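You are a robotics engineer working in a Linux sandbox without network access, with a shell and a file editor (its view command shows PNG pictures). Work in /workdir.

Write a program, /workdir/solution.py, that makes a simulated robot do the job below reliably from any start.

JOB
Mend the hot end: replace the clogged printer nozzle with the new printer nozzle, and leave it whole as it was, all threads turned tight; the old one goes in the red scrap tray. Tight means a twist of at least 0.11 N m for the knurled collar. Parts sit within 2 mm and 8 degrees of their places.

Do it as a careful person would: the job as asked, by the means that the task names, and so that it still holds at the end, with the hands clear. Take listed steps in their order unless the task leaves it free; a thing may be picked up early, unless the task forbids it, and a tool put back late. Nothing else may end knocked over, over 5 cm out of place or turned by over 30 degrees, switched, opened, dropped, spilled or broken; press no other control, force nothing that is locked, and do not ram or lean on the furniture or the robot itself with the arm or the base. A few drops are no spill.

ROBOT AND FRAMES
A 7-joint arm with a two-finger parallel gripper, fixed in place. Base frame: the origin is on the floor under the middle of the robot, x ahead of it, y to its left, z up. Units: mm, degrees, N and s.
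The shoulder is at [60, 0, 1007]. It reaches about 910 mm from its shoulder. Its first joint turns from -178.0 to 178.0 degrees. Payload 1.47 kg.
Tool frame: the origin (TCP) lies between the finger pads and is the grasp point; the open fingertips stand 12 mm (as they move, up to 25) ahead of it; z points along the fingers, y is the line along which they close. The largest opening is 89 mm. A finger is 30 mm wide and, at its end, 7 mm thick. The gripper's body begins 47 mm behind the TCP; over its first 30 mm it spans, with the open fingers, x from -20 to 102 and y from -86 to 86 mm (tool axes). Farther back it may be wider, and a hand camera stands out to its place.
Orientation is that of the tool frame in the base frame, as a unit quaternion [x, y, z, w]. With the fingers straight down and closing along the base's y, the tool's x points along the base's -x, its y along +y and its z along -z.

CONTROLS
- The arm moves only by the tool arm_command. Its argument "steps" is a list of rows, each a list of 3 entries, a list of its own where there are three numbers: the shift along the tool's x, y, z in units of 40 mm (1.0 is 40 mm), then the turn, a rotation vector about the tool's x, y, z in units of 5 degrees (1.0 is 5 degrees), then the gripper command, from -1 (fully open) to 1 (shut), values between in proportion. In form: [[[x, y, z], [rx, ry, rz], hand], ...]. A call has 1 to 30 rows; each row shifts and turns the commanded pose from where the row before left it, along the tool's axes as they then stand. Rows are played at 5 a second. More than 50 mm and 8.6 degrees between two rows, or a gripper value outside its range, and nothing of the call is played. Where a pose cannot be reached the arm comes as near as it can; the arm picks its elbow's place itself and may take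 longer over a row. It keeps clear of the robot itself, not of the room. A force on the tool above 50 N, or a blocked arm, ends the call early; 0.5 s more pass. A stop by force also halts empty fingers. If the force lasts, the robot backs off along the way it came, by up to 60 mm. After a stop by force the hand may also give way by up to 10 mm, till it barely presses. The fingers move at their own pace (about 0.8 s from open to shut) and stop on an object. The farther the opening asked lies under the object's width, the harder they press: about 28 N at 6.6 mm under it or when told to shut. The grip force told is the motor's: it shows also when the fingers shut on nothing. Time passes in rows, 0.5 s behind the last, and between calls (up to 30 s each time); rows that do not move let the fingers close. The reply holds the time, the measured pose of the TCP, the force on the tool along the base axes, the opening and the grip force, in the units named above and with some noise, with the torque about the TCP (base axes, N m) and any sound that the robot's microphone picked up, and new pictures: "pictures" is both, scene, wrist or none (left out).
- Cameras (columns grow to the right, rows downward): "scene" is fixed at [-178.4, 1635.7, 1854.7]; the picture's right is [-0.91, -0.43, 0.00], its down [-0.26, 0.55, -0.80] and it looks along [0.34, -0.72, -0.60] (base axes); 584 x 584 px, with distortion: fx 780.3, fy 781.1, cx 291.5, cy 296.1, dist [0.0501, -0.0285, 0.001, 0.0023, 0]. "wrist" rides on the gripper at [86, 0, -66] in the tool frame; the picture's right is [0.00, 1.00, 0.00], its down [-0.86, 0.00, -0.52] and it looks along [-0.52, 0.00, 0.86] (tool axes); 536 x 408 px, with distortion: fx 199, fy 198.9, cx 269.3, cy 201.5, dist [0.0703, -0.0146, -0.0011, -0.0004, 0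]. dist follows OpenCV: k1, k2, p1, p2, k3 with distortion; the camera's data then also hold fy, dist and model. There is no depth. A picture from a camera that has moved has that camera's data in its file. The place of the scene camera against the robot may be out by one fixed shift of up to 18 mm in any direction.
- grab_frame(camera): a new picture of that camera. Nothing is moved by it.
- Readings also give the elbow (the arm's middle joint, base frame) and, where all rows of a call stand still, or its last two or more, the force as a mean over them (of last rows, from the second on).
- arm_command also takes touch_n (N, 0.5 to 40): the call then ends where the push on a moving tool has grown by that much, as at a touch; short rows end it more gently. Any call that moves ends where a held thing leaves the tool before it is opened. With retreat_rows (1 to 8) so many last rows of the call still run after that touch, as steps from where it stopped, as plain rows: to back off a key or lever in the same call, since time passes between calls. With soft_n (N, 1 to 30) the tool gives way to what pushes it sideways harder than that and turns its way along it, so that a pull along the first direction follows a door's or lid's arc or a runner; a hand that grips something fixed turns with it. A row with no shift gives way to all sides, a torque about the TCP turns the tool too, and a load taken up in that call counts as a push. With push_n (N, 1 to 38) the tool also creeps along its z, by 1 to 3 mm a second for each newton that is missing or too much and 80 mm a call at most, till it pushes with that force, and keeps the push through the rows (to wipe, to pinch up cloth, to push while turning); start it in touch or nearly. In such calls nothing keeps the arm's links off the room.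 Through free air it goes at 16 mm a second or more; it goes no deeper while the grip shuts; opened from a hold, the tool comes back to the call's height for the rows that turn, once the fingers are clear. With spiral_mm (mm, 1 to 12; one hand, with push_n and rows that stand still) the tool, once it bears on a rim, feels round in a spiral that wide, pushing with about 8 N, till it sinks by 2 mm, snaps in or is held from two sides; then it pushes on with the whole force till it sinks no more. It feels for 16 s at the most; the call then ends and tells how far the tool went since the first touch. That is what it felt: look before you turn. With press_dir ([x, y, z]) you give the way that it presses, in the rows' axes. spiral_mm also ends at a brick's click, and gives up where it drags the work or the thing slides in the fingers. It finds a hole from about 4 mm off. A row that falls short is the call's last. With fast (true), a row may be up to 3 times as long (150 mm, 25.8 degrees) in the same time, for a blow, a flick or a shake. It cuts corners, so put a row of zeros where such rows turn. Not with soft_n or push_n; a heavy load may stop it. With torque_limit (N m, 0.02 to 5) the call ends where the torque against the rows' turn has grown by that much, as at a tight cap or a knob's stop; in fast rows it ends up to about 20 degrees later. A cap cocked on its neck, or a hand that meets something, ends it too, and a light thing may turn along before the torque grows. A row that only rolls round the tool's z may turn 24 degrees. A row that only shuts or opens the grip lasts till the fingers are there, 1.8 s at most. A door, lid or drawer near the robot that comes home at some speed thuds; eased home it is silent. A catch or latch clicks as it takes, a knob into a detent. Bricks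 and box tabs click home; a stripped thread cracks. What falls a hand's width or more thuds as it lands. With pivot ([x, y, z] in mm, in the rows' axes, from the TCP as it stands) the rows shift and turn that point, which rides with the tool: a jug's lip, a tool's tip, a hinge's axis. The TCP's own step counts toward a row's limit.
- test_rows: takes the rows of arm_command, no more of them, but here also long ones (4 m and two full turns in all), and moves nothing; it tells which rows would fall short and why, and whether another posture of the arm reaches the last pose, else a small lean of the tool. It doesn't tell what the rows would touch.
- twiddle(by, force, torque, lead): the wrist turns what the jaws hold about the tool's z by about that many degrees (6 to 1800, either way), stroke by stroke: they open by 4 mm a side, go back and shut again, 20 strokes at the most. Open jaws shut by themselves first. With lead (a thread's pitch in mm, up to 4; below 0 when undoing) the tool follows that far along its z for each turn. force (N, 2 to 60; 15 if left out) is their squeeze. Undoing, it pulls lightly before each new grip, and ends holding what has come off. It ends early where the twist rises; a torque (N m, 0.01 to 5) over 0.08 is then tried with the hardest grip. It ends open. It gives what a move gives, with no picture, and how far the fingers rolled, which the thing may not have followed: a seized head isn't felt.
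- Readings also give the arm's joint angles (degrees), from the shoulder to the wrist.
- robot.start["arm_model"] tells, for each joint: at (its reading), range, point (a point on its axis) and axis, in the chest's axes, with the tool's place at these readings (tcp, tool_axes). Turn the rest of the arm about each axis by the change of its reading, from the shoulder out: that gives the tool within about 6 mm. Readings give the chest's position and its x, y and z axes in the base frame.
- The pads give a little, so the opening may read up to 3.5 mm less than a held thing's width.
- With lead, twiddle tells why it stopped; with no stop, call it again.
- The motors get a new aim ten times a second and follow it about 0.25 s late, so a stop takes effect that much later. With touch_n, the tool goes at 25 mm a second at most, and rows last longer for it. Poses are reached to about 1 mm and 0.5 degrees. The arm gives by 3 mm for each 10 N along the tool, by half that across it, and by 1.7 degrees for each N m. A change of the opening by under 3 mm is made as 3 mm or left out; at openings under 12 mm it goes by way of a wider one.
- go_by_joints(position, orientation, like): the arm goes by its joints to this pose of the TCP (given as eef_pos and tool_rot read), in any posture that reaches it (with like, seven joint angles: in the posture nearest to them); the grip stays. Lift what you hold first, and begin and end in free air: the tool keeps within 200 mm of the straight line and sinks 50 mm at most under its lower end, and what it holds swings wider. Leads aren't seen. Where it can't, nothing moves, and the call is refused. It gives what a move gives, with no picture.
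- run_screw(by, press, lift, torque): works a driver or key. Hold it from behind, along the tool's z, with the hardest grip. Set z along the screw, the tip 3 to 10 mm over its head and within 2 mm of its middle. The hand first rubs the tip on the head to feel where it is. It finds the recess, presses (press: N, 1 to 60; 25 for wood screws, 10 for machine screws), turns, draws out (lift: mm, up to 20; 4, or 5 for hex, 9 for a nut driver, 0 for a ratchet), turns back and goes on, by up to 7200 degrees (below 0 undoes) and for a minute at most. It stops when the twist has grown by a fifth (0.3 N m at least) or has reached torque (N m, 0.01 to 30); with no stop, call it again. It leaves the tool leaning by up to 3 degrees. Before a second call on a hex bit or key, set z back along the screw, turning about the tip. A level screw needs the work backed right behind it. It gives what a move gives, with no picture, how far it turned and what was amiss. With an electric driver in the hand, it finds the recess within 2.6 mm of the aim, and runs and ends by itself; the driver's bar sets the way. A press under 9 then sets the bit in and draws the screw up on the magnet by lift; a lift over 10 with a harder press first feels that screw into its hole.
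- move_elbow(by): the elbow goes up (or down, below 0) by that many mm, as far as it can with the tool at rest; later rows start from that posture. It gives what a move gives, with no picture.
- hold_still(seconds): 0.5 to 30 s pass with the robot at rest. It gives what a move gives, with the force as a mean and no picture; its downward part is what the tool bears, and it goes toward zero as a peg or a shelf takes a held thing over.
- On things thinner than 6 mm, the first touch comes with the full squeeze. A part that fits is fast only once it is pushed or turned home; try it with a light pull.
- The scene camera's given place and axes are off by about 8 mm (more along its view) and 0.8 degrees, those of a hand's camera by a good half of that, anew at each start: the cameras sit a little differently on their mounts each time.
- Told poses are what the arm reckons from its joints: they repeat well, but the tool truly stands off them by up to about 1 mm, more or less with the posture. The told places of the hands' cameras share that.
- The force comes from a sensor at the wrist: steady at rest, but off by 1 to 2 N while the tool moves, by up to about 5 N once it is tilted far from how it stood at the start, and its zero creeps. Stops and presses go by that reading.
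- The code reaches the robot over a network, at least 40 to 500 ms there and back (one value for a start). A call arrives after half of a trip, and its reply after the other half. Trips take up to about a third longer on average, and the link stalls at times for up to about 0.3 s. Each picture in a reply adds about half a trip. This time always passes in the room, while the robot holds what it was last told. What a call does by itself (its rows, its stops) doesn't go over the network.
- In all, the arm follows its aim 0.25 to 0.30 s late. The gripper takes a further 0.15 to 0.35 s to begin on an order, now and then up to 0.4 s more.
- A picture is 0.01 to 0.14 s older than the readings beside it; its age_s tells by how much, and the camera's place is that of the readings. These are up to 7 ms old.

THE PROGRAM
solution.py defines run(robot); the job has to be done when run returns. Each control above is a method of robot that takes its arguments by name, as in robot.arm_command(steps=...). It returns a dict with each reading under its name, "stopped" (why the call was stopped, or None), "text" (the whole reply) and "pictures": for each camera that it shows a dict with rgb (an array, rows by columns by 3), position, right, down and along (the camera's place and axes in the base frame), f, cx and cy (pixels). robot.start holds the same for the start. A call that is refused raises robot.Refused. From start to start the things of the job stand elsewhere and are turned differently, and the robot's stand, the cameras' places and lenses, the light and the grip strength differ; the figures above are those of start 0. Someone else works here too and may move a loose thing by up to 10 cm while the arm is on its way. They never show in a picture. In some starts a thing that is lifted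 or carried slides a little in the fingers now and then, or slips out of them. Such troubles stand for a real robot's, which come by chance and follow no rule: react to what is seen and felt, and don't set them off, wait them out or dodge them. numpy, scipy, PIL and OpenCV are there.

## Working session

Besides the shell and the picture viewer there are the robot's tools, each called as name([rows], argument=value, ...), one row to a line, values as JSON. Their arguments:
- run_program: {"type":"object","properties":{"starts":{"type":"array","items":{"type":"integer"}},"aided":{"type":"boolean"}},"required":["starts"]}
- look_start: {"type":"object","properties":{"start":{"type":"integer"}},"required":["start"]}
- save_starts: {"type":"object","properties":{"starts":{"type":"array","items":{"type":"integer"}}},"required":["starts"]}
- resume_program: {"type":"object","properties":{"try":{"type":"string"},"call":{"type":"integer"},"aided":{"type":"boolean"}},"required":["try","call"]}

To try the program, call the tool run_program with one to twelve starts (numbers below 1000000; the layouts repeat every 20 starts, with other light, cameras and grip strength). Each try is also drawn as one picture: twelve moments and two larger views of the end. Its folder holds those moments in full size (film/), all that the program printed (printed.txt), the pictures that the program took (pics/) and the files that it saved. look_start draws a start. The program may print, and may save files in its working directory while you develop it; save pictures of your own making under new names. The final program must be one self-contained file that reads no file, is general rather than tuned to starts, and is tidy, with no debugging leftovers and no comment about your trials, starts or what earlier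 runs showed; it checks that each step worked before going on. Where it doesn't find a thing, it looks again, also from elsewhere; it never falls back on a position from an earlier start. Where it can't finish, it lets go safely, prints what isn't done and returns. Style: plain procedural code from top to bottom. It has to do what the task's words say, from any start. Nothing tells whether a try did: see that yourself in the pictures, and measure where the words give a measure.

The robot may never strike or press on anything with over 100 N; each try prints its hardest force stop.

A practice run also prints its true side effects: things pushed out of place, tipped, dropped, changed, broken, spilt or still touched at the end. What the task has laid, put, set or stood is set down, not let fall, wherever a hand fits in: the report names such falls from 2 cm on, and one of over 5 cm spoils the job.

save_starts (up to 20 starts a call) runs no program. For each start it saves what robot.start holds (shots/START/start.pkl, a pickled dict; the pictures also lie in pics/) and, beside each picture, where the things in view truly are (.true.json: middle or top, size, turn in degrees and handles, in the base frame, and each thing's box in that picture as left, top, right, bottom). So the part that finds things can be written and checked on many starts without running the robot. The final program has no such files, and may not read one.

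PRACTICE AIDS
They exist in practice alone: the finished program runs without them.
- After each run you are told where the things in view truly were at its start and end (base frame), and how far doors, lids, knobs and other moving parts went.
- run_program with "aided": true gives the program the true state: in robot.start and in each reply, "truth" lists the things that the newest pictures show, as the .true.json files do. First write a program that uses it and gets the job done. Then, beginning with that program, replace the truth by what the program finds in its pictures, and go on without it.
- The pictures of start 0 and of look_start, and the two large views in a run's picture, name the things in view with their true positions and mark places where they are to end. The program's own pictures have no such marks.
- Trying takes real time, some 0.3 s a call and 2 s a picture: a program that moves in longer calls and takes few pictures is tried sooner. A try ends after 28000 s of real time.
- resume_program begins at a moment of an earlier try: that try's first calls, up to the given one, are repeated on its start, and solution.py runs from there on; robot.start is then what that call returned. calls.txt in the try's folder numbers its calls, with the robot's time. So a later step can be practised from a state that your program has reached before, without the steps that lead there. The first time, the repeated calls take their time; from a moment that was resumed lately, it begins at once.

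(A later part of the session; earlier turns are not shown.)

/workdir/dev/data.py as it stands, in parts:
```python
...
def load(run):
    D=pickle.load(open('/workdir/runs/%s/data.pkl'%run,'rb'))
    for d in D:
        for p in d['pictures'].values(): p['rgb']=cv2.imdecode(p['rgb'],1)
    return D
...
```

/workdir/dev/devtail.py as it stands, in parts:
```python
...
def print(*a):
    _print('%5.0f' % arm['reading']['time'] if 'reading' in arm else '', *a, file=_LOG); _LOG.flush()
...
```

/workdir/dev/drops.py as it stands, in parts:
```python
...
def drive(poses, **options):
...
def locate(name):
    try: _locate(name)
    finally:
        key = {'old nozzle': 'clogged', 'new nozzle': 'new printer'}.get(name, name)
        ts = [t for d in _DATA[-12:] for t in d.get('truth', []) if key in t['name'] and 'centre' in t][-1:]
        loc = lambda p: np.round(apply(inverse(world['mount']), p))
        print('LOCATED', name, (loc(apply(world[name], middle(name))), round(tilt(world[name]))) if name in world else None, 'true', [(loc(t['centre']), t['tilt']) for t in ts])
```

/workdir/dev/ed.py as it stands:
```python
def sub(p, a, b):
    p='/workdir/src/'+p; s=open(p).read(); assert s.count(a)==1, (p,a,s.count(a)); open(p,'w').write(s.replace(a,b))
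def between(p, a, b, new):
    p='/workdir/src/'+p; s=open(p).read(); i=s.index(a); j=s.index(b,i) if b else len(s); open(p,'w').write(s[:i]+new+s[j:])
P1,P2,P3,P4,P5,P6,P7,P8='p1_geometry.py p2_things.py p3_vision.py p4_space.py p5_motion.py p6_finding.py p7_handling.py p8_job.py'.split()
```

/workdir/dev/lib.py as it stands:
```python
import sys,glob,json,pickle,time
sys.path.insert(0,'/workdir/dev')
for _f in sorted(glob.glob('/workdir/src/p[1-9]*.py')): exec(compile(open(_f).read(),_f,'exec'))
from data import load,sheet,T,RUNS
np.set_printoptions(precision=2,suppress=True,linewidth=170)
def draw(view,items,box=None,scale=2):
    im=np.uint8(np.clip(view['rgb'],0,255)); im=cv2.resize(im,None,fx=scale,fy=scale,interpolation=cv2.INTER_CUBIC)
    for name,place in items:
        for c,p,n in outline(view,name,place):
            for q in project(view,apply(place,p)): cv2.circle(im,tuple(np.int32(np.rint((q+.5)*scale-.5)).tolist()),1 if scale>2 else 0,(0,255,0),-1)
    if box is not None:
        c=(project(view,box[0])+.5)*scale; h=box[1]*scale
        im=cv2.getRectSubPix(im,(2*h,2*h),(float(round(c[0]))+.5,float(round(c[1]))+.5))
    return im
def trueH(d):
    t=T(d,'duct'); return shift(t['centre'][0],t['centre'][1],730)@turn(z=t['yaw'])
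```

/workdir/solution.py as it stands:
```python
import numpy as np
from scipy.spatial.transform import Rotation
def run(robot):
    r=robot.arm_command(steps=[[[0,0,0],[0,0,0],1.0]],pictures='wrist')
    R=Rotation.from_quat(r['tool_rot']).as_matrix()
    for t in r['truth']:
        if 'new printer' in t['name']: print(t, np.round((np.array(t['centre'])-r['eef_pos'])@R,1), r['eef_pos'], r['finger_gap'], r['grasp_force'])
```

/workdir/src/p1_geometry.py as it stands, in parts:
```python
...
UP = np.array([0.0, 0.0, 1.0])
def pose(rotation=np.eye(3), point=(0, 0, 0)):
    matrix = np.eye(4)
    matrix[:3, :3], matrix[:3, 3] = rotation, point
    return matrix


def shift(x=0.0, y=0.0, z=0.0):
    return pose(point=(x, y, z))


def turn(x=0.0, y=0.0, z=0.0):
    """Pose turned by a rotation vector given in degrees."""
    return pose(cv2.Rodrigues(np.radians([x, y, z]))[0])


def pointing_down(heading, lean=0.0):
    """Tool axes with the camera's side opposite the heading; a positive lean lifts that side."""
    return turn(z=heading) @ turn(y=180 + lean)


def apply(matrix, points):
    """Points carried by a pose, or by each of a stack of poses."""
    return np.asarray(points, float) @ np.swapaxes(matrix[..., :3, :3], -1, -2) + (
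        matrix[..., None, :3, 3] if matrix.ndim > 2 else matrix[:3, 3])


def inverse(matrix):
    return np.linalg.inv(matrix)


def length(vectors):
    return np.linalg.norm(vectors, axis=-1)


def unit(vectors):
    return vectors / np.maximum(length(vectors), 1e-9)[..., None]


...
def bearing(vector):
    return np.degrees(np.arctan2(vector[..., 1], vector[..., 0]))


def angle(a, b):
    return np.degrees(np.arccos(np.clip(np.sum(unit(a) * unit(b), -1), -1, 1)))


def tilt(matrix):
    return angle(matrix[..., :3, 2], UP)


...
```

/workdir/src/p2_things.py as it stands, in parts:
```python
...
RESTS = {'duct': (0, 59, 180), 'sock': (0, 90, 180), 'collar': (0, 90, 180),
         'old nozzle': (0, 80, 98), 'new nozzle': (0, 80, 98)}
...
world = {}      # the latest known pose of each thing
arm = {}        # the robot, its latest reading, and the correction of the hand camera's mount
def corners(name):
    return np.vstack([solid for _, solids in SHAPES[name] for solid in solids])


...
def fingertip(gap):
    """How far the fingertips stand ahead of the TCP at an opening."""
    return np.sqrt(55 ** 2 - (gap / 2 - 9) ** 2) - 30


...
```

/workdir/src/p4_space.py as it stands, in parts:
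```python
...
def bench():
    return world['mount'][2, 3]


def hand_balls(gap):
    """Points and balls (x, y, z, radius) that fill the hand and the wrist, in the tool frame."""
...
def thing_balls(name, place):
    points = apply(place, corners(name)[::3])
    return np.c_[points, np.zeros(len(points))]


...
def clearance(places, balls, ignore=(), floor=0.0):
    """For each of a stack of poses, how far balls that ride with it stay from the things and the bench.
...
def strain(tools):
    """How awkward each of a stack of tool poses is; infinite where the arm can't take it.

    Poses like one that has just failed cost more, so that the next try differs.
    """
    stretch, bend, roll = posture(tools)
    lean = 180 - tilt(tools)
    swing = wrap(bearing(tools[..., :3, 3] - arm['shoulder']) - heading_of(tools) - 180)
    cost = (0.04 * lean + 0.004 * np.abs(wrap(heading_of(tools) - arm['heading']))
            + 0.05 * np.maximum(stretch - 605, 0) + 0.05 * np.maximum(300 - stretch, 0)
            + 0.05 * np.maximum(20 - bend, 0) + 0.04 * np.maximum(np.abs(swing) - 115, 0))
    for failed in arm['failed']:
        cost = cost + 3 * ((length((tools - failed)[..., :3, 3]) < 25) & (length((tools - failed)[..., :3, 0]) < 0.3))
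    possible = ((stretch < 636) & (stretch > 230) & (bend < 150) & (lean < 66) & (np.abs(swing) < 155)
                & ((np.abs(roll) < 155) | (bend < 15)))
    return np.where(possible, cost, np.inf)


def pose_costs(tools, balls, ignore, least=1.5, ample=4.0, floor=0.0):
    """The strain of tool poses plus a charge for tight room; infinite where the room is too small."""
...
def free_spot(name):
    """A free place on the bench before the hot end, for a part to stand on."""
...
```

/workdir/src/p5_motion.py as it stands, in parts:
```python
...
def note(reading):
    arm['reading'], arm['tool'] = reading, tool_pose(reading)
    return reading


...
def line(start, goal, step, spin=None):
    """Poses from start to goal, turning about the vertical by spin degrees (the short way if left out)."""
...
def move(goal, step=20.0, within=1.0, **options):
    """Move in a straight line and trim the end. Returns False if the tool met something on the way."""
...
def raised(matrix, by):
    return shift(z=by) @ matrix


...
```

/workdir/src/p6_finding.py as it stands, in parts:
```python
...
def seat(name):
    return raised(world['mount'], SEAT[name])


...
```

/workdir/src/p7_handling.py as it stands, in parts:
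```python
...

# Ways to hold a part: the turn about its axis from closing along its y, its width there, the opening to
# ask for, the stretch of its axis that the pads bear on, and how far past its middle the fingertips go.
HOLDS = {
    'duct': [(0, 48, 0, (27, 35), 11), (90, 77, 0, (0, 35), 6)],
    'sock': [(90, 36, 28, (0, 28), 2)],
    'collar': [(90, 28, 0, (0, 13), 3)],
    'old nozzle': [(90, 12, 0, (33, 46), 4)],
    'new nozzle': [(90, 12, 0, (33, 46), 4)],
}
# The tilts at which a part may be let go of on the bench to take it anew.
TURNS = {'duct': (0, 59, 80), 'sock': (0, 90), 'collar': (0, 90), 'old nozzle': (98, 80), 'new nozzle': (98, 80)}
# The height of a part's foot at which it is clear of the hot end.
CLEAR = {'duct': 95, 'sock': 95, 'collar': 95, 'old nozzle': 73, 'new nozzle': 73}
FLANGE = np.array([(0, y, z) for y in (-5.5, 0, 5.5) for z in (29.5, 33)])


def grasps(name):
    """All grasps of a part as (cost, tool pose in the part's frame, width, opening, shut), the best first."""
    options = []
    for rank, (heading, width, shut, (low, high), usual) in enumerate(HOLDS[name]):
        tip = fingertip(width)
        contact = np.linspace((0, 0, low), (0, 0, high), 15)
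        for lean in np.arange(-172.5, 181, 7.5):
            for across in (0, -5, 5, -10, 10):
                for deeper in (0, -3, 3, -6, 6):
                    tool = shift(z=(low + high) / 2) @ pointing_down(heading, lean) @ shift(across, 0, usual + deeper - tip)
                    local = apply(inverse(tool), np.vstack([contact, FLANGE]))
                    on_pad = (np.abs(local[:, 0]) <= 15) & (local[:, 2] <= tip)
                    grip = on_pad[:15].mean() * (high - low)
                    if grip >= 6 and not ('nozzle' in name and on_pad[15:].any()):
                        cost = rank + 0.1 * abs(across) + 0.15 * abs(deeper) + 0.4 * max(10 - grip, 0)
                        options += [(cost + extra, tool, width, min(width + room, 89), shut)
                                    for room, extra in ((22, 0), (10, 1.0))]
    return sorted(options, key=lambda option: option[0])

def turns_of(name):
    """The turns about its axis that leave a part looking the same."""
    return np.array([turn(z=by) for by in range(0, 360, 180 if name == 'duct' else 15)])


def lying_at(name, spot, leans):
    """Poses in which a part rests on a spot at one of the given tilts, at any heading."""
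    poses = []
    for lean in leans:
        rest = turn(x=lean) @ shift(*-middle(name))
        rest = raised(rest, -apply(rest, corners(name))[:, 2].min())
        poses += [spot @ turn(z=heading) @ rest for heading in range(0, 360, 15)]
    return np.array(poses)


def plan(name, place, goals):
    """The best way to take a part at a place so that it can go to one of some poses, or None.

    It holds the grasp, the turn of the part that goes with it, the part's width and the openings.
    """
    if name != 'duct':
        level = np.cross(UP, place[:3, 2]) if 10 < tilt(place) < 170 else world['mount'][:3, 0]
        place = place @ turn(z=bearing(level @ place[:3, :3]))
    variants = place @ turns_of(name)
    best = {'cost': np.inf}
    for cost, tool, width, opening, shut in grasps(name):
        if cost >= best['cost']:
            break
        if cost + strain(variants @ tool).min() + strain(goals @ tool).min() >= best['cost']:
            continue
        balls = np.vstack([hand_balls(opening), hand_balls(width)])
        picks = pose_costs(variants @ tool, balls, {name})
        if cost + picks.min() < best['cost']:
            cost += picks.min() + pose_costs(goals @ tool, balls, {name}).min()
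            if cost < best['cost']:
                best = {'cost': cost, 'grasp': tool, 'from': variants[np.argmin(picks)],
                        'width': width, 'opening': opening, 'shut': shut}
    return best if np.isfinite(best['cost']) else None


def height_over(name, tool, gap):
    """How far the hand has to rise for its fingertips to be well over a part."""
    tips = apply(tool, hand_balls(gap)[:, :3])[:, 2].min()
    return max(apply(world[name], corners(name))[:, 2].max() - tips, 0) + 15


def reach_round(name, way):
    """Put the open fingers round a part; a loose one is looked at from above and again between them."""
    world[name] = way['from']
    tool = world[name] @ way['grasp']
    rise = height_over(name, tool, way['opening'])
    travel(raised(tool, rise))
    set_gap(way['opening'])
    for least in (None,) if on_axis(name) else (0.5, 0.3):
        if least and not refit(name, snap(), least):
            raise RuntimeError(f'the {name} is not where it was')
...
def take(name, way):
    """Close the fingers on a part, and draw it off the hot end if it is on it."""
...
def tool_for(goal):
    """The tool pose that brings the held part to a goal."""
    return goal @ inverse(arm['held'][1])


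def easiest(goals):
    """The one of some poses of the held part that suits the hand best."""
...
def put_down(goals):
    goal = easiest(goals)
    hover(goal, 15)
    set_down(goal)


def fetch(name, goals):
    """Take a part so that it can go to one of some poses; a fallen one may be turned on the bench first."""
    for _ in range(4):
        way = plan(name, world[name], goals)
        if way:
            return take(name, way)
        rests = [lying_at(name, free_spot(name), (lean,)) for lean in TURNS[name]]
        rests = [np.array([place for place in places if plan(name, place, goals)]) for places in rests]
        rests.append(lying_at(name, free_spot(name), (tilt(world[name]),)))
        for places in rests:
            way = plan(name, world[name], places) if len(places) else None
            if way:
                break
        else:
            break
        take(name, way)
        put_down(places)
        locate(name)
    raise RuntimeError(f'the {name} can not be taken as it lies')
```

```bash
cd /workdir; cat runs/019_start35/pics/132_wrist.json | head -c 600; echo; sed -n 96,122p runs/019_start35/calls.txt | tr '\n' ';'; echo;  sed -n 96,122p runs/019_start37/calls.txt | tr '\n' ';'; grep -n twiddle runs/019_start3[57]/calls.txt
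```

```text
{"position": [436.9, -461.3, 930.2], "right": [-0.0102, -1.0, 0.0052], "down": [-0.8534, 0.0114, 0.5212], "along": [-0.5212, 0.001, -0.8534], "f": 199.0, "cx": 269.3, "cy": 201.5, "fy": 198.9, "dist": [0.0703, -0.0146, -0.0011, -0.0004, 0], "model": "radial", "age_s": 0.04}
96 269.6 s arm_command;97 270.0 s test_rows;98 274.3 s arm_command;99 275.2 s arm_command;100 276.1 s arm_command;101 278.7 s arm_command;102 279.6 s arm_command;103 281.0 s arm_command;104 282.6 s arm_command;105 282.8 s test_rows;106 286.7 s arm_command;107 287.6 s arm_command;108 289.0 s arm_command;109 290.3 s arm_command;110 292.3 s arm_command;111 293.6 s arm_command;112 300.1 s arm_command;113 301.3 s arm_command;114 302.6 s arm_command;115 304.3 s arm_command;116 304.5 s test_rows;117 308.2 s arm_command;118 309.1 s arm_command;119 310.6 s arm_command;120 312.6 s arm_command;121 313.9 s arm_command;122 315.9 s arm_command;
96 268.8 s arm_command;97 269.9 s arm_command;98 270.2 s test_rows;99 275.3 s arm_command;100 276.2 s arm_command;101 277.1 s arm_command;102 279.6 s arm_command;103 280.5 s arm_command;104 281.9 s arm_command;105 283.4 s arm_command;106 283.5 s test_rows;107 287.2 s arm_command;108 288.1 s arm_command;109 289.5 s arm_command;110 291.6 s arm_command;111 292.9 s arm_command;112 298.0 s arm_command;113 299.2 s arm_command;114 300.5 s arm_command;115 302.4 s arm_command;116 302.6 s test_rows;117 306.2 s arm_command;118 307.1 s arm_command;119 308.6 s arm_command;120 310.6 s arm_command;121 311.9 s arm_command;122 313.8 s arm_command;runs/019_start35/calls.txt:69:69 191.2 s twiddle
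runs/019_start35/calls.txt:70:70 223.3 s twiddle
runs/019_start37/calls.txt:68:68 188.4 s twiddle
runs/019_start37/calls.txt:69:69 220.4 s twiddle
runs/019_start37/calls.txt:269:269 672.9 s twiddle
```

resume_program(try="019_start35", call=107, aided=true)

```text
start 35: the program ran to its end; ended at 289 s after 1 calls; force stops 0; side effects: he nozzle is still touched; picture: runs/021_start35/film.png
truly, at the start (base frame, mm): new printer nozzle middle [439.0, -358.0, 756.0], turned 113.0 degrees; blue silicone sock middle [350.0, -460.0, 791.0], turned 180.0 degrees; orange cooling duct middle [350.0, -460.0, 798.0], turned 180.0 degrees; clogged printer nozzle middle [350.0, -460.0, 793.0], turned 180.0 degrees; red scrap tray top [152.0, -404.0, 734.0], turned 160.0 degrees; nozzle stand middle [610.0, -470.0, 748.0], turned 180.0 degrees; red scrap tray middle [152.0, -404.0, 741.0], turned 160.0 degrees
truly, at the end (base frame, mm): new printer nozzle middle [350.0, -461.0, 829.0], turned 112.0 degrees; blue silicone sock middle [351.0, -340.0, 744.0], turned -180.0 degrees; knurled collar middle [521.0, -331.0, 736.0], turned -175.0 degrees; orange cooling duct middle [480.0, -431.0, 748.0], turned 180.0 degrees; clogged printer nozzle middle [150.0, -402.0, 760.0], turned 175.0 degrees; red scrap tray top [152.0, -404.0, 734.0], turned 160.0 degrees; red scrap tray middle [152.0, -404.0, 741.0], turned 160.0 degrees; nozzle stand middle [610.0, -470.0, 748.0], turned 180.0 degrees; control unit leaflet middle [165.0, -681.0, 863.0], turned 0.0 degrees; hot end leaflet middle [575.0, -716.0, 850.0], turned -180.0 degrees; power supply middle [350.0, -890.0, 758.0], turned 0.0 degrees
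{'name': 'new printer nozzle', 'centre': [350.0, -461.0, 829.0], 'size': [16.0, 16.0, 53.0], 'yaw': 112.0, 'tilt': 2, 'foot_top_z': [802.0, 856.0]} [ 0.3  0.7 34.6] [349.9, -460.2, 863.6] 12.0 27.6
```

resume_program(try="019_start37", call=108, aided=true)

```text
start 37: the program ran to its end; ended at 289 s after 1 calls; force stops 0; side effects: he nozzle is still touched; picture: runs/022_start37/film.png
truly, at the start (base frame, mm): new printer nozzle middle [458.0, -423.0, 756.0], turned -32.0 degrees; blue silicone sock middle [350.0, -460.0, 791.0], turned -180.0 degrees; orange cooling duct middle [350.0, -460.0, 798.0], turned -180.0 degrees; clogged printer nozzle middle [350.0, -460.0, 793.0], turned -180.0 degrees; red scrap tray middle [70.0, -353.0, 741.0], turned -146.0 degrees; nozzle stand middle [610.0, -470.0, 748.0], turned -180.0 degrees; control unit leaflet middle [165.0, -681.0, 863.0], turned 0.0 degrees
truly, at the end (base frame, mm): new printer nozzle middle [350.0, -460.0, 829.0], turned -32.0 degrees; blue silicone sock middle [351.0, -340.0, 744.0], turned 180.0 degrees; knurled collar middle [451.0, -341.0, 736.0], turned -179.0 degrees; orange cooling duct middle [221.0, -409.0, 748.0], turned -180.0 degrees; nozzle stand middle [610.0, -470.0, 748.0], turned -180.0 degrees; control unit leaflet middle [165.0, -681.0, 863.0], turned 0.0 degrees; hot end leaflet middle [581.0, -682.0, 850.0], turned -178.0 degrees; red scrap tray middle [70.0, -353.0, 741.0], turned -146.0 degrees; power supply middle [350.0, -890.0, 758.0], turned 0.0 degrees
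{'name': 'new printer nozzle', 'centre': [350.0, -460.0, 829.0], 'size': [16.0, 16.0, 53.0], 'yaw': -32.0, 'tilt': 1, 'foot_top_z': [802.0, 855.0]} [-1.  -1.2 34.2] [350.9, -461.2, 863.2] 12.2 27.9
```

```bash
cd /workdir; cat src/p[1-5]*.py > solution.py; cat >> solution.py <<'E'
def run(robot):
    note(robot.start); arm.update(robot=robot, grip=1.0, held=None, failed=[])
    home = arm['tool'].copy(); z0 = home[2, 3]
    def where():
        r = note(robot.arm_command(steps=[[[0,0,0],[0,0,0],1.0]], pictures='wrist'))
        t = [t for t in r['truth'] if 'new printer' in t['name']][0]
        return t['centre'], t['tilt']
    for ax in (0, 1):
        out = []
        for d in np.arange(-3, 3.1, 0.75):
            g = shift(*(np.eye(3)[ax] * d)) @ home
            move(g, within=0.4); at = (arm['tool'] - home)[:2, 3]
            drive(line(arm['tool'], raised(arm['tool'], -14), 2.0), touch_n=4)
            out.append((np.round(at, 1).tolist(), round(z0 - arm['tool'][2, 3], 1)))
            move(raised(arm['tool'], z0 - arm['tool'][2, 3]), step=5)
        print(out, where())
    for off in ((2.5, 0), (-2.5, 0), (0, 3), (4, 0), (-4, 0)):
        move(shift(*off) @ home, within=0.4)
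        drive(line(arm['tool'], raised(arm['tool'], -14), 2.0), touch_n=4)
        r = note(robot.arm_command(steps=[[[0,0,0],[0,0,0],1.0]] * 5, push_n=5, spiral_mm=4))
        print(off, np.round((arm['tool'] - home)[:3, 3], 1), r['stopped'], r['text'].split('\n')[-2:][0][:0], where())
        move(raised(arm['tool'], z0 - arm['tool'][2, 3]), step=5)
E
```

```text
(no output)
```

resume_program(try="019_start35", call=107, aided=true)

```text
start 35: the program ran to its end; ended at 530 s after 133 calls; force stops 0; side effects: he nozzle is still touched; picture: runs/023_start35/film.png
truly, at the start (base frame, mm): new printer nozzle middle [439.0, -358.0, 756.0], turned 113.0 degrees; blue silicone sock middle [350.0, -460.0, 791.0], turned 180.0 degrees; orange cooling duct middle [350.0, -460.0, 798.0], turned 180.0 degrees; clogged printer nozzle middle [350.0, -460.0, 793.0], turned 180.0 degrees; red scrap tray top [152.0, -404.0, 734.0], turned 160.0 degrees; nozzle stand middle [610.0, -470.0, 748.0], turned 180.0 degrees; red scrap tray middle [152.0, -404.0, 741.0], turned 160.0 degrees
truly, at the end (base frame, mm): new printer nozzle middle [349.0, -461.0, 830.0], turned 104.0 degrees; blue silicone sock middle [351.0, -340.0, 744.0], turned -180.0 degrees; knurled collar middle [521.0, -331.0, 736.0], turned -175.0 degrees; orange cooling duct middle [480.0, -431.0, 748.0], turned 180.0 degrees; clogged printer nozzle middle [150.0, -402.0, 760.0], turned 175.0 degrees; red scrap tray top [152.0, -404.0, 734.0], turned 160.0 degrees; red scrap tray middle [152.0, -404.0, 741.0], turned 160.0 degrees; nozzle stand middle [610.0, -470.0, 748.0], turned 180.0 degrees; control unit leaflet middle [165.0, -681.0, 863.0], turned 0.0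 degrees; hot end leaflet middle [575.0, -716.0, 850.0], turned -180.0 degrees; power supply middle [350.0, -890.0, 758.0], turned 0.0 degrees
[([-2.1, 0.1], np.float64(13.3)), ([-2.5, 0.6], np.float64(13.4)), ([-1.4, 0.1], np.float64(9.0)), ([-0.6, -0.2], np.float64(14.0)), ([0.7, -0.1], np.float64(13.4)), ([0.7, 0.3], np.float64(13.3)), ([1.8, 0.6], np.float64(13.9)), ([2.5, -0.2], np.float64(13.3)), ([2.9, 0.2], np.float64(13.5))] ([352.0, -460.0, 830.0], 4)
[([0.2, -2.7], np.float64(7.2)), ([-0.2, -2.3], np.float64(7.4)), ([-0.3, -1.7], np.float64(7.4)), ([-0.3, -0.9], np.float64(7.4)), ([0.6, 0.4], np.float64(12.9)), ([-0.2, 0.7], np.float64(13.4)), ([0.0, 1.5], np.float64(13.0)), ([0.7, 2.2], np.float64(12.8)), ([-0.1, 2.8], np.float64(12.7))] ([351.0, -459.0, 830.0], 2)
(2.5, 0) [ -0.3   0.9 -37.3] stopped in row 5: it sank and bears again, or is held from two sides; the commanded pose is now the measured one  ([350.0, -460.0, 793.0], 1)
(-2.5, 0) [ -1.1   0.1 -37.4] stopped in row 5: it sank and bears again, or is held from two sides; the commanded pose is now the measured one  ([350.0, -460.0, 793.0], 1)
(0, 3) [ -0.8   1.1 -37.5] stopped in row 5: it sank and bears again, or is held from two sides; the commanded pose is now the measured one  ([350.0, -460.0, 793.0], 1)
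(4, 0) [  9.2  -1.8 -15.6] stopped in row 5: it sank and bears again, or is held from two sides; the commanded pose is now the measured one  ([361.0, -463.0, 815.0], 3)
(-4, 0) [ -1.5   1.  -37.8] stopped in row 5: it sank and bears again, or is held from two sides; the commanded pose is now the measured one  ([350.0, -460.0, 793.0], 1)
```

```bash
cd /workdir/dev; cat > /tmp/e.py <<'E'
from ed import *
between(P7, "# Ways to hold a part", "def turns_of", '''# Ways to hold a part: the turn about its axis from closing along its y, its width there, the opening to
# ask for, the stretch of its axis that the pads bear on, and how far past its middle the fingertips go.
HOLDS = {
    'duct': [(0, 48, 0, (27, 35), 11), (90, 77, 0, (0, 35), 6)],
    'sock': [(90, 36, 28, (0, 28), 2)],
    'collar': [(90, 28, 0, (0, 13), 3)],
    'old nozzle': [(90, 12, 0, (33, 46), 4), (90, 5, 0, (0, 29), 5)],
    'new nozzle': [(90, 12, 0, (33, 46), 4), (90, 5, 0, (0, 29), 5)],
}
# Tilts at which a fallen part may be let go of on the bench, to stand or to tip on to a handier side.
TURNS = {'duct': (0, 12, 59, 80, 100), 'sock': (0, 30, 90, 105), 'collar': (0, 45, 90, 97.5, 105),
         'old nozzle': (), 'new nozzle': ()}
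# The height of a part's foot at which it is clear of the hot end.
CLEAR = {'duct': 95, 'sock': 95, 'collar': 95, 'old nozzle': 73, 'new nozzle': 73}
FLANGE = np.array([(0, y, z) for y in (-5.5, 0, 5.5) for z in (29.5, 33)])


def grasps(name, hold):
    """The tool poses, in a part's frame, that give one of its holds, and what each one costs."""
    heading, width, _, (low, high), usual = hold
    tip = fingertip(width)
    offsets = np.array([shift(across, 0, deeper) for across in range(-14, 15, 2) for deeper in range(-8, 9, 2)])
    leans = np.array([pointing_down(heading, lean) for lean in np.arange(-172.5, 181, 7.5)])
    tools = shift(z=(low + high) / 2) @ leans[:, None] @ shift(z=usual - tip) @ offsets
    local = apply(inverse(tools), np.vstack([np.linspace((0, 0, low), (0, 0, high), 15), FLANGE]))
    inside_pad = np.minimum(15 - np.abs(local[..., 0]), tip - local[..., 2])
    grip = np.clip(inside_pad[..., :15] / 3, 0, 1).mean(-1) * (high - low)
    usable = (grip >= 4.5) & (('nozzle' not in name) | (inside_pad[..., 15:].max(-1) < 0))
    costs = np.abs(offsets[:, :3, 3]) @ (0.1, 0, 0.15) + 0.5 * np.maximum(9 - grip, 0)
    return tools[usable], costs[usable]


''')
between(P7, "def plan(", "def height_over", '''def plan(name, place, goals):
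    """The best way to take a part at a place so that it can go to one of some poses.

    It holds the grasp, the turn of the part that goes with it, the part's width and the openings.
    Where there is no way, it holds only an infinite cost.
    """
    if name != 'duct':
        level = np.cross(UP, place[:3, 2]) if 10 < tilt(place) < 170 else world['mount'][:3, 0]
        place = place @ turn(z=bearing(level @ place[:3, :3]))
    variants = place @ turns_of(name)
    best = {'cost': np.inf}
    for rank, hold in enumerate(HOLDS[name]):
        _, width, shut, _, _ = hold
        tools, costs = grasps(name, hold)
        tips = np.array([(x, y, fingertip(width), 0) for x in (-15, 15) for y in (-width / 2, width / 2)])
        bounds = costs + rank
        for ends in (variants, goals):
            hopeful = bounds < best['cost']
            bounds[hopeful] += pose_costs(ends[:, None] @ tools[hopeful], tips, world).min(0)
        for room, extra in ((22, 0), (11, 1), (6, 2.5)):
            opening = min(width + room, 89)
            balls = np.vstack([hand_balls(opening), hand_balls(width)])
            for index in np.argsort(bounds)[:400]:
                if bounds[index] + extra >= best['cost']:
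                    break
                picks = pose_costs(variants @ tools[index], balls, {name})
                cost = costs[index] + rank + extra + picks.min()
                if cost < best['cost']:
                    cost += pose_costs(goals @ tools[index], balls, {name}).min()
                if cost < best['cost']:
                    best = {'cost': cost, 'grasp': tools[index], 'from': variants[np.argmin(picks)],
                            'width': width, 'opening': opening, 'shut': shut}
    return best


def plan_regrasp(name, goals):
    """A way to lay a fallen part more handily on a free spot, and the poses that it may get there."""
    now, spot = tilt(world[name]), free_spot(name)
    for lean in [lean for lean in TURNS[name] if lean < now - 35] + [min(RESTS[name], key=lambda rest: abs(rest - now))]:
        places = lying_at(name, spot, (lean,))
        way = plan(name, world[name], places)
        if 'grasp' in way and lean in RESTS[name][1:] and lean < 135:
            onward = np.array([plan(name, place, goals)['cost'] for place in places])
            places = places[onward <= onward.min() + 1.5]
            way = plan(name, world[name], places)
        if 'grasp' in way:
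            return way, places
    raise RuntimeError(f'the {name} can not be taken as it lies')


''')
between(P7, "def fetch(", None, '''def fetch(name, goals):
    """Take a part so that it can go to one of some poses; a fallen one may be turned on the bench first."""
    for _ in range(5):
        way = plan(name, world[name], goals)
        if 'grasp' in way:
            return take(name, way)
        way, places = plan_regrasp(name, goals)
        take(name, way)
        put_down(places)
        locate(name)
    raise RuntimeError(f'the {name} does not come to lie so that it can be taken')


''')
E
python3 /tmp/e.py 2>&1 || (cp /tmp/e.py e_.py; python3 e_.py; rm e_.py)
cat > v3.py <<'E'
from lib import *
import os
rng=np.random.default_rng(int(sys.argv[2]))
S=pickle.load(open('/workdir/runs/015_start3/states.pkl','rb'))
runs=[r for r in sorted(os.listdir('/workdir/runs')) if os.path.exists('/workdir/runs/%s/states.pkl'%r) and r>='013' and not r.startswith('016') and not r.startswith('014')]
name,lean=sys.argv[1].split(':'); lean=float(lean)
def desc(w): return '%.1f/%d/%d'%(w['cost'],180-tilt(w['from']@w['grasp']),w['opening']-w['width'])+('s' if w['width']==5 else '')
for r in runs[:int(sys.argv[3]) if len(sys.argv)>3 else 99]:
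    S=pickle.load(open('/workdir/runs/%s/states.pkl'%r,'rb'))
    w,a=next(s for s in map(pickle.loads,S.values()) if 'new nozzle' in s[0] and 'old nozzle' in s[0] and s[1]['held'])
    world.clear(); world.update(w); arm.update(a); arm['failed']=[]; arm['held']=None
    for n in ('duct','sock','collar'): world[n]=free_spot(n)
    world['old nozzle']=raised(world['tray'],4)
    if name in('collar','sock','duct'): world['new nozzle']=seat('new nozzle')
    if name in('sock','duct'): world['collar']=seat('collar')
    if name=='duct': world['sock']=seat('sock')
    while True:
        p=rng.normal((0,-40),(90,55)); place=lying_at(name,world['mount']@shift(*p),(lean,))[rng.integers(24)]
        if clearance(place[None],thing_balls(name,np.eye(4)),{name},floor=-np.inf)[0]>0 and length(p)>30: break
    world[name]=place; goals=seat(name)@turns_of(name); out=[]; t0=time.time()
    for _ in range(5):
        way=plan(name,world[name],goals)
        if 'grasp' in way: out.append('OK '+desc(way)); break
        try: way,places=plan_regrasp(name,goals)
        except RuntimeError: out.append('STUCK'); break
        arm['held']=(name,inverse(way['grasp']),way['width']); arm['opening']=way['opening']
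        g=easiest(places); out.append('%s->%d(%d)'%(desc(way),tilt(g),180-tilt(tool_for(g)))); arm['held']=None
        t=tilt(g); rest=max([x for x in RESTS[name] if x<=t+1]); ax=unit(np.cross(UP,g[:3,2])) if t>1 else UP
        g=pose(turn(*ax*(rest-t))[:3,:3]@g[:3,:3],g[:3,3]); world[name]=raised(g,bench()-apply(g,corners(name))[:,2].min()+rng.normal()*.3)
    print(r[4:],np.round(p),' '.join(out),'%.0fs'%(time.time()-t0))
E
python3 v3.py "new nozzle:98" 0 & python3 v3.py collar:180 0 > /tmp/o2; wait; cat /tmp/o2
```

```text
Traceback (most recent call last):
  File "/tmp/e.py", line 1, in <module>
    from ed import *
ModuleNotFoundError: No module named 'ed'
start8 [  9. -69.] 2.9/0/22s->98(0) 1.2/0/22s->98(0) 1.2/0/22s->98(0) 1.2/0/22s->98(0) 1.2/0/22s->98(0) 87s
start10 [-66. -70.] 4.6/0/11s->98(0) 1.2/0/22s->98(0) 1.2/0/22s->98(0) 1.2/0/22s->98(0) 1.2/0/22s->98(0) 99s
start3 [  8. -81.] 2.3/0/22s->98(0) 1.2/0/22s->98(0) 1.2/0/22s->98(0) 1.2/0/22s->98(0) 1.2/0/22s->98(0) 86s
start6 [ 32. -76.] 1.3/0/22s->98(0) 1.2/0/22s->98(0) 1.2/0/22s->98(0) 1.2/0/22s->98(0) 1.2/0/22s->98(0) 106s
start0 [162.  32.] 3.0/6/22s->98(6) 1.3/0/22s->98(0) 1.2/0/22s->98(0) 1.2/0/22s->98(0) 1.2/0/22s->98(0) 80s
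start1 [-107.  -76.] 1.3/0/22s->98(0) 1.2/0/22s->98(0) 1.2/0/22s->98(0) 1.2/0/22s->98(0) 1.2/0/22s->98(0) 83s
start8 [ 11. -47.] 3.0/0/22->180(0) 1.4/0/22->180(0) 1.5/0/22->180(0) 1.3/0/22->180(0) 1.2/0/22->180(0) 4s
start10 [ -63. -110.] 1.4/0/22->180(0) 1.5/0/22->180(0) 1.4/0/22->180(0) 1.8/0/22->180(0) 1.5/0/22->180(0) 4s
start3 [-66. -70.] 1.9/0/22->180(0) 1.3/0/22->180(0) 1.2/0/22->180(0) 1.4/0/22->180(0) 1.2/0/22->180(0) 4s
start6 [  8. -81.] 1.5/0/22->180(0) 1.5/0/22->180(0) 1.4/0/22->180(0) 1.6/0/22->180(0) 1.5/0/22->180(0) 4s
start0 [ 49. -28.] STUCK 4s
start1 [ 32. -76.] 1.8/0/22->180(0) 1.3/0/22->180(0) 1.1/0/22->180(0) 1.6/0/22->180(0) 1.1/0/22->180(0) 4sTraceback (most recent call last):
  File "/workdir/dev/v3.py", line 10, in <module>
    w,a=next(s for s in map(pickle.loads,S.values()) if 'new nozzle' in s[0] and 'old nozzle' in s[0] and s[1]['held'])
        ~~~~^^^^^^^^^^^^^^^^^^^^^^^^^^^^^^^^^^^^^^^^^^^^^^^^^^^^^^^^^^^^^^^^^^^^^^^^^^^^^^^^^^^^^^^^^^^^^^^^^^^^^^^^^^^
StopIteration
Traceback (most recent call last):
  File "/workdir/dev/v3.py", line 10, in <module>
    w,a=next(s for s in map(pickle.loads,S.values()) if 'new nozzle' in s[0] and 'old nozzle' in s[0] and s[1]['held'])
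        ~~~~^^^^^^^^^^^^^^^^^^^^^^^^^^^^^^^^^^^^^^^^^^^^^^^^^^^^^^^^^^^^^^^^^^^^^^^^^^^^^^^^^^^^^^^^^^^^^^^^^^^^^^^^^^^
StopIteration
```

```bash
cd /workdir/dev; cat > e_.py <<'E'
from ed import *
sub(P7, '''        poses += [spot @ turn(z=heading) @ rest for heading in range(0, 360, 15)]
''','''        poses += [spot @ turn(z=heading) @ rest @ turn(z=spin) for heading in range(0, 360, 15) for spin in (0, 180)]
''')
sub(P7, "[plan(name, place, goals)['cost'] for place in places])\n", "[plan(name, place, goals)['cost'] for place in places[::2]]).repeat(2)\n")
sub(P7, "tips, world).min(0)", "tips, world, floor=-1.2).min(0)")
sub(P7, "picks = pose_costs(variants @ tools[index], balls, {name})", "picks = pose_costs(variants @ tools[index], balls, {name}, floor=-1.2)")
sub(P7, "cost += pose_costs(goals @ tools[index], balls, {name}).min()", "cost += pose_costs(goals @ tools[index], balls, {name}, floor=-1.2).min()")
sub(P7, "grip >= 4.5", "grip >= 4")
E
python3 e_.py; sed -i "s/^runs=.*/runs='013_start8 015_start10 015_start3 015_start6 017_start0 017_start1 017_start4 018_start2 018_start5 018_start9 018_start11 018_start13'.split()/" v3.py
python3 v3.py "new nozzle:98" 0 & python3 v3.py collar:180 0 > /tmp/o2; wait; cat /tmp/o2
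```

```text
Still running in the background as job /tmp/bash_jobs.1000/c7ffad35a939 (pid 4578).
```

```bash
cat /tmp/o2; cat /tmp/bash_jobs.1000/c7ffad35a939/stdout; kill -- -$(cat /tmp/bash_jobs.1000/c7ffad35a939/pid)
```

```text
start8 [ 11. -47.] 7.7/44/22->105(30) OK 7.3/44/22 3s
start10 [-48. -20.] STUCK 7s
start3 [117.  12.] 7.1/14/22->105(59) 1.9/14/22->44(30) OK 0.5/0/22 5s
start6 [   4. -168.] 0.5/0/22->180(0) 0.5/0/22->180(0) 0.5/0/22->180(0) 0.5/0/22->180(0) 0.5/0/22->180(0) 7s
start0 [123. -77.] 10.4/14/22->105(59) 2.2/22/22->45(22) OK 0.5/0/22 3s
start1 [  8. -81.] 7.1/14/22->105(60) 1.8/14/22->45(30) OK 0.5/0/22 3s
start4 [-91. -52.] 9.5/60/22->90(30) OK 7.6/45/22 43s
start2 [ 49. -28.] 5.9/14/22->180(14) 9.8/59/22->90(30) OK 7.9/52/22 72s
start5 [71. 42.] 8.6/52/22->97(30) OK 7.1/45/22 3s
start9 [136.  34.] 8.6/52/22->97(30) OK 7.2/45/22 3s
start11 [-28.  40.] STUCK 7s
start13 [176.  59.] 9.6/59/22->90(30) OK 7.2/45/22 43s
```

```bash
cd /workdir/dev; cat > e_.py <<'E'
from ed import *
between(P7, "def plan(", "def height_over", '''def alike(name):
    """The poses that look the same as a part's present one."""
    place = world[name]
    if name != 'duct':
        level = np.cross(UP, place[:3, 2]) if 10 < tilt(place) < 170 else world['mount'][:3, 0]
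        place = place @ turn(z=bearing(level @ place[:3, :3]))
    return place @ turns_of(name)


def plan(name, starts, goals):
    """The best way to take a part at one of some poses so that it can go to one of some others, or None.

    It holds the grasp, what that costs at each start, the best start, the part's width and the openings.
    """
    best, least = None, np.inf
    for rank, hold in enumerate(HOLDS[name]):
        _, width, shut, _, _ = hold
        tools, costs = grasps(name, hold)
        tips = np.array([(x, y, fingertip(width), 0) for x in (-15, 15) for y in (-width / 2, width / 2)])
        bounds = costs + rank
        for ends in (starts, goals):
            hopeful = bounds < least
            bounds[hopeful] += pose_costs(ends[:, None] @ tools[hopeful], tips, world, floor=-1.2).min(0)
        for index in np.argsort(bounds):
            for room, extra in ((6, 2.5), (11, 1), (22, 0)) if bounds[index] < least else ():
                opening = min(width + room, 89)
                balls = np.vstack([hand_balls(opening), hand_balls(width)])
                picks = pose_costs(starts @ tools[index], balls, {name}, floor=-1.2)
                cost = costs[index] + rank + picks.min()
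                if cost < least:
                    cost += pose_costs(goals @ tools[index], balls, {name}, floor=-1.2).min()
                if cost == np.inf:
                    break
                if cost + extra < least:
                    least = cost + extra
                    best = {'grasp': tools[index], 'costs': picks, 'from': starts[np.argmin(picks)],
                            'width': width, 'opening': opening, 'shut': shut, 'cost': least}
    return best


def plan_regrasp(name, goals):
    """A way to lay a fallen part more handily on a free spot, and the poses that it may get there."""
    now, spot = tilt(world[name]), free_spot(name)
    for lean in [lean for lean in TURNS[name] if lean < now - 35] + [min(RESTS[name], key=lambda rest: abs(rest - now))]:
        places = lying_at(name, spot, (lean,))
        way = plan(name, alike(name), places)
        onward = plan(name, places, goals) if way and lean in RESTS[name] else None
        if onward:
            handy = places[onward['costs'] < onward['costs'].min() + 1]
            better = plan(name, alike(name), handy)
            way, places = (better, handy) if better else (way, places)
        if way:
            return way, places
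    raise RuntimeError(f'the {name} can not be taken as it lies')


''')
sub(P7, '''        way = plan(name, world[name], goals)
        if 'grasp' in way:
            return take''','''        way = plan(name, alike(name), goals)
        if way:
            return take''')
E
python3 e_.py; sed -i "s/way=plan(name,world\[name\],goals)/way=plan(name,alike(name),goals)/; s/if 'grasp' in way/if way/; s/time.time()-t0))/time.time()-t0),flush=True)/; s/        if clearance(place/        if abs(p[0])<55 and abs(p[1])<40: place=raised(place,7.2)\n        if clearance(place[None],thing_balls(name,shift(*middle(name))@np.diag([.9,.9,.4,1])@shift(*-middle(name))),{name},floor=-np.inf)[0]>0 and clearance(place/" v3.py
export OMP_NUM_THREADS=1; timeout 280 python3 v3.py "new nozzle:98" 0 & timeout 280 python3 v3.py collar:180 0 > /tmp/o2; wait; cat /tmp/o2
```

```text
start8 [ 11. -47.] 5.2/0/11->98(0) 1.2/0/22s->98(0) 1.2/0/22s->98(0) 1.2/0/22->98(0) 1.2/0/22->98(0) 7s
start10 [ -63. -110.] 2.1/0/22s->98(0) OK 11.6/60/11 3s
start3 [   4. -168.] 1.2/0/22s->98(0) 1.2/0/22s->98(0) 1.2/0/22s->98(0) 1.2/0/22s->98(0) 1.2/0/22s->98(0) 7s
start6 [ 94. -47.] 2.1/0/22->98(0) OK 10.2/60/22 2s
start0 [  8. -81.] 1.4/0/22->98(0) 1.2/0/22s->98(0) 1.2/0/22s->98(0) 1.2/0/22s->98(0) 1.2/0/22s->98(0) 6s
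start1 [ 32. -76.] 1.8/0/22->98(0) OK 10.7/60/22 2s
start4 [71. 42.] 3.3/0/22s->98(0) OK 10.2/60/22 3s
start2 [121.   3.] 1.5/0/22s->98(0) 1.2/0/22s->98(0) 1.2/0/22s->98(0) 1.2/0/22->98(0) 1.2/0/22->98(0) 7s
start5 [-116.  -18.] 3.3/0/22->98(0) OK 13.0/52/6 2s
start9 [ -39. -104.] 1.9/0/22->98(0) 1.2/0/22s->98(0) 1.2/0/22s->98(0) 1.2/0/22s->98(0) 1.2/0/22->98(0) 7s
start11 [  57. -161.] 2.0/0/22s->98(0) OK 10.4/60/22 3s
start13 [62. 15.] OK 12.8/52/6 0s
start8 [  9. -69.] 6.8/14/22->105(59) 2.2/22/22->45(22) OK 0.5/0/22 2s
start10 [ 85. -79.] 8.4/14/22->105(59) 2.1/14/22->44(30) OK 0.5/0/22 2s
start3 [-209.  -52.] 9.7/59/22->90(30) OK 7.9/45/22 6s
start6 [-66. -70.] 8.5/59/11->97(22) OK 12.2/29/22 2s
start0 [123. -77.] 10.4/14/22->105(59) 2.2/22/22->45(22) OK 0.5/0/22 2s
start1 [-67. -91.] 10.9/60/22->90(30) OK 7.0/52/22 5s
start4 [ 20. -96.] 2.9/0/22->180(0) 10.6/59/22->90(30) OK 7.1/60/22 7s
start2 [ 134. -109.] 9.7/59/22->90(30) OK 7.9/52/22 6s
start5 [121.   3.] 6.9/14/22->105(59) OK 7.5/59/22 3s
start9 [131.  68.] 7.3/44/22->105(30) OK 7.2/45/22 3s
start11 [-116.  -18.] 1.9/0/22->180(0) 7.3/44/22->105(30) 1.9/29/22->45(15) OK 0.5/0/22 5s
start13 [157. -67.] 7.0/14/22->105(59) 2.0/22/22->45(22) OK 0.5/0/22 2s
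```

```bash
cd /workdir/dev; cat > e_.py <<'E'
from ed import *
between(P7, "def grasps(", "def turns_of", '''def grasps(name, hold, starts, goals):
    """Tool poses, in a part's frame, that give a hold and that the arm may take at both ends, and their costs."""
    heading, width, _, (low, high), usual = hold
    tip = fingertip(width)
    tools = np.array([shift(z=(low + high) / 2) @ pointing_down(heading, lean) @ shift(z=usual - tip)
                      for lean in range(-175, 181, 5)])
    tools = tools[np.isfinite(sum(strain(ends[:, None] @ tools).min(0) for ends in (starts, goals)))]
    step = 1 if 'nozzle' in name else 2
    offsets = np.array([shift(across, 0, deeper) for across in range(-14, 15, step) for deeper in range(-8, 9, step)])
    tools = tools[:, None] @ offsets
    local = apply(inverse(tools), np.vstack([np.linspace((0, 0, low), (0, 0, high), 15), FLANGE]))
    inside_pad = np.minimum(15 - np.abs(local[..., 0]), tip - local[..., 2])
    grip = np.clip(inside_pad[..., :15] / 3, 0, 1).mean(-1) * (high - low)
    usable = (grip >= 3.5) & (('nozzle' not in name) | (inside_pad[..., 15:].max(-1) < 0))
    costs = np.abs(offsets[:, :3, 3]) @ (0.1, 0, 0.15) + 0.8 * np.maximum(8 - grip, 0)
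    return tools[usable], costs[usable], grip[usable]


''')
sub(P7,"tools, costs = grasps(name, hold)","tools, costs, grips = grasps(name, hold, starts, goals)")
sub(P7,"'cost': least}","'cost': least, 'grip': grips[index]}")
sub(P4,'''    possible = ((stretch < 636) & (stretch > 230) & (bend < 150) & (lean < 66) & (np.abs(swing) < 155)
                & ((np.abs(roll) < 155) | (bend < 15)))''','''    outward = angle(tools[..., :3, 2] * (1, 1, 0), (tools[..., :3, 3] - arm['shoulder']) * (1, 1, 0)) < 60
    possible = ((stretch < 636) & (stretch > 230) & (bend < 150) & (lean < np.where(outward, 61, 71))
                & (np.abs(swing) < 155) & ((np.abs(roll) < 155) | (bend < 15)))''')
E
python3 e_.py; sed -i "s/^def desc(w): return '%.1f\/%d\/%d'%(w\['cost'\],/def desc(w): return '%.1f\/g%.1f\/%d\/%d'%(w['cost'],w['grip'],/" v3.py
export OMP_NUM_THREADS=1; timeout 280 python3 v3.py "new nozzle:98" 0 & timeout 280 python3 v3.py collar:180 0 > /tmp/o2; wait; cat /tmp/o2
```

```text
start8 [ 11. -47.] 4.9/g6.9/1/11->98(1) 1.3/g25.4/1/22s->98(1) 1.3/g25.4/1/22s->98(1) 1.3/g25.4/1/22s->98(1) 1.3/g25.4/1/22s->98(1) 55s
start10 [ -63. -110.] 2.2/g25.4/1/22s->98(1) OK 11.0/g4.4/57/22 21s
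start3 [   4. -168.] 1.3/g25.4/1/22s->98(1) 1.3/g25.4/1/22s->98(1) 1.3/g25.4/1/22s->98(1) 1.3/g25.4/1/22s->98(1) 1.3/g25.4/1/22s->98(1) 61s
start6 [ 94. -47.] 2.2/g8.5/1/22->98(1) OK 8.3/g6.4/68/22 18s
start0 [  8. -81.] 1.4/g8.5/1/22->98(1) 1.3/g25.4/1/22s->98(1) 1.3/g25.4/1/22s->98(1) 1.3/g25.4/1/22s->98(1) 1.3/g25.4/1/22s->98(1) 54s
start1 [ 32. -76.] 1.8/g8.5/1/22->98(1) OK 9.0/g6.4/68/22 16s
start4 [71. 42.] 2.8/g9.8/1/22->98(1) OK 8.8/g7.0/68/22 15s
start8 [  9. -69.] 9.8/g4.0/19/22->90(70) OK 6.8/g9.6/19/22 7s
start10 [117.  12.] 10.7/g3.8/30/22->97(52) 2.4/g11.7/9/22->44(35) OK 0.1/g7.9/0/22 3s
start3 [   4. -168.] 10.1/g4.0/19/22->90(70) OK 7.3/g8.0/19/22 10s
start6 [-112.  -80.] 6.5/g8.7/50/22->105(25) OK 8.5/g9.6/19/22 3s
start0 [-12.  35.] 1.9/g7.9/0/22->180(0) 6.5/g8.0/70/22->90(20) OK 6.0/g8.0/69/22 16s
start1 [  8. -81.] 8.0/g6.0/14/22->97(67) OK 6.8/g9.6/19/22 2s
start4 [-41. -28.] 9.6/g5.4/65/22->90(25) OK 6.2/g8.0/69/22 8s
start2 [ 134. -109.] 8.6/g5.4/64/22->90(25) OK 8.3/g9.6/19/22 9s
start5 [ 70. -25.] 10.9/g3.9/24/22->90(65) OK 6.5/g8.0/19/22 7s
start9 [131.  68.] 11.1/g4.0/19/22->90(70) OK 6.4/g9.6/19/22 9s
start11 [  32. -106.] 10.7/g3.7/35/22->97(47) OK 6.7/g9.6/19/22 4s
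start13 [  59. -111.] 9.9/g4.0/19/22->90(70) OK 6.6/g9.6/19/22 5s
```

```bash
cd /workdir/dev; cat > v4.py <<'E'
from lib import *
for r in '013_start8 015_start3 017_start0 015_start6'.split():
    S=pickle.load(open('/workdir/runs/%s/states.pkl'%r,'rb'))
    w,a=next(s for s in map(pickle.loads,S.values()) if 'new nozzle' in s[0] and 'old nozzle' in s[0] and s[1]['held'])
    world.clear(); world.update(w); arm.update(a); arm['failed']=[]; arm['held']=None
    for n in ('duct','sock','collar'): world[n]=free_spot(n)
    world['old nozzle']=raised(world['tray'],4); name='new nozzle'
    M=inverse(world['mount']); spot=free_spot(name)
    print(r,{k:np.round((M@p)[:2,3]).tolist() for k,p in world.items()},'spot',np.round((M@spot)[:2,3]),'shoulder',np.round(apply(M,arm['shoulder'])))
    places=lying_at(name,spot,(98,)); goals=seat(name)@turns_of(name)
    tools,costs,grips=grasps(name,HOLDS[name][0],places,goals); balls=np.vstack([hand_balls(23),hand_balls(12)])
    tips=np.array([(x,y,fingertip(12),0) for x in (-15,15) for y in (-6,6)])
    ok=np.isfinite(pose_costs(places[:,None]@tools,tips,world,floor=-1.2).min(0)); tools=tools[ok]; grips=grips[ok]
    for L in sorted(set(np.round(180-tilt(tools)))):
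        for sg in (1,-1):
            sel=np.flatnonzero((np.round(180-tilt(tools))==L)&(np.sign(tools[:,2,0])==sg))
            if not len(sel): continue
            t=tools[sel[np.argmax(grips[sel])]]
            print('  ',L*sg,len(sel),'g%.1f'%grips[sel].max(),'pick',np.isfinite(strain(places@t)).sum(),np.isfinite(pose_costs(places@t,balls,{name},floor=-1.2)).sum(),'%.1f'%clearance(places@t,balls,{name},-1.2).max(),'goal',np.isfinite(strain(goals@t)).sum(),np.isfinite(pose_costs(goals@t,balls,{name},floor=-1.2)).sum(),'%.1f'%clearance(goals@t,balls,{name}).max())
E
python3 v4.py
```

```text
013_start8 {'mount': [0.0, -0.0], 'duct': [130.0, -50.0], 'sock': [0.0, -120.0], 'collar': [-120.0, -80.0], 'old nozzle': [250.0, 42.0], 'tray': [250.0, 42.0], 'stand': [-260.0, 9.0], 'new nozzle': [-251.0, 71.0]} spot [  90. -140.] shoulder [ 401. -399.  276.]
   30.0 11 g7.0 pick 14 0 -48.7 goal 19 10 2.3
   35.0 10 g6.8 pick 16 0 -38.8 goal 19 0 1.3
   40.0 5 g5.8 pick 18 0 -29.0 goal 17 0 0.9
   45.0 3 g4.5 pick 18 0 -18.8 goal 14 0 1.1
015_start3 {'mount': [0.0, 0.0], 'duct': [-130.0, -50.0], 'sock': [0.0, -120.0], 'collar': [-100.0, -150.0], 'old nozzle': [167.0, -110.0], 'tray': [167.0, -110.0], 'stand': [-260.0, 15.0], 'new nozzle': [124.0, 47.0]} spot [210.   0.] shoulder [ 301. -400.  276.]
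   30.0 11 g7.0 pick 14 0 -48.7 goal 18 10 2.3
   35.0 10 g6.8 pick 17 0 -38.8 goal 18 0 1.3
   40.0 5 g5.8 pick 19 0 -29.0 goal 16 0 0.9
   45.0 3 g4.5 pick 19 0 -18.8 goal 14 0 1.1
017_start0 {'mount': [-0.0, -0.0], 'duct': [130.0, -50.0], 'sock': [-0.0, -120.0], 'collar': [-120.0, -80.0], 'old nozzle': [286.0, -53.0], 'tray': [286.0, -53.0], 'stand': [-259.0, 9.0], 'new nozzle': [-367.0, -113.0]} spot [  90. -140.] shoulder [ 400. -400.  277.]
   30.0 11 g7.0 pick 14 0 -48.7 goal 19 10 2.3
   35.0 10 g6.8 pick 16 0 -38.8 goal 19 0 1.3
   40.0 5 g5.8 pick 18 0 -29.0 goal 17 0 0.9
   45.0 3 g4.5 pick 18 0 -18.8 goal 14 0 1.1
015_start6 {'mount': [0.0, 0.0], 'duct': [-130.0, -40.0], 'sock': [130.0, -10.0], 'collar': [-0.0, -120.0], 'old nozzle': [249.0, -132.0], 'tray': [249.0, -132.0], 'stand': [-260.0, 13.0], 'new nozzle': [-131.0, -124.0]} spot [ -90. -140.] shoulder [ 350. -351.  276.]
   30.0 11 g7.0 pick 9 0 -48.7 goal 19 10 2.3
   -30.0 11 g7.0 pick 4 2 1.7 goal 21 8 2.3
   35.0 10 g6.8 pick 10 0 -38.8 goal 19 0 1.3
   -35.0 10 g6.8 pick 5 2 1.7 goal 21 0 1.3
   40.0 5 g5.8 pick 15 0 -29.0 goal 16 0 0.9
   -40.0 5 g5.8 pick 6 3 1.5 goal 21 0 0.9
   45.0 3 g4.5 pick 16 0 -18.8 goal 16 0 1.1
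   -45.0 3 g4.5 pick 7 4 1.6 goal 20 0 1.1
```

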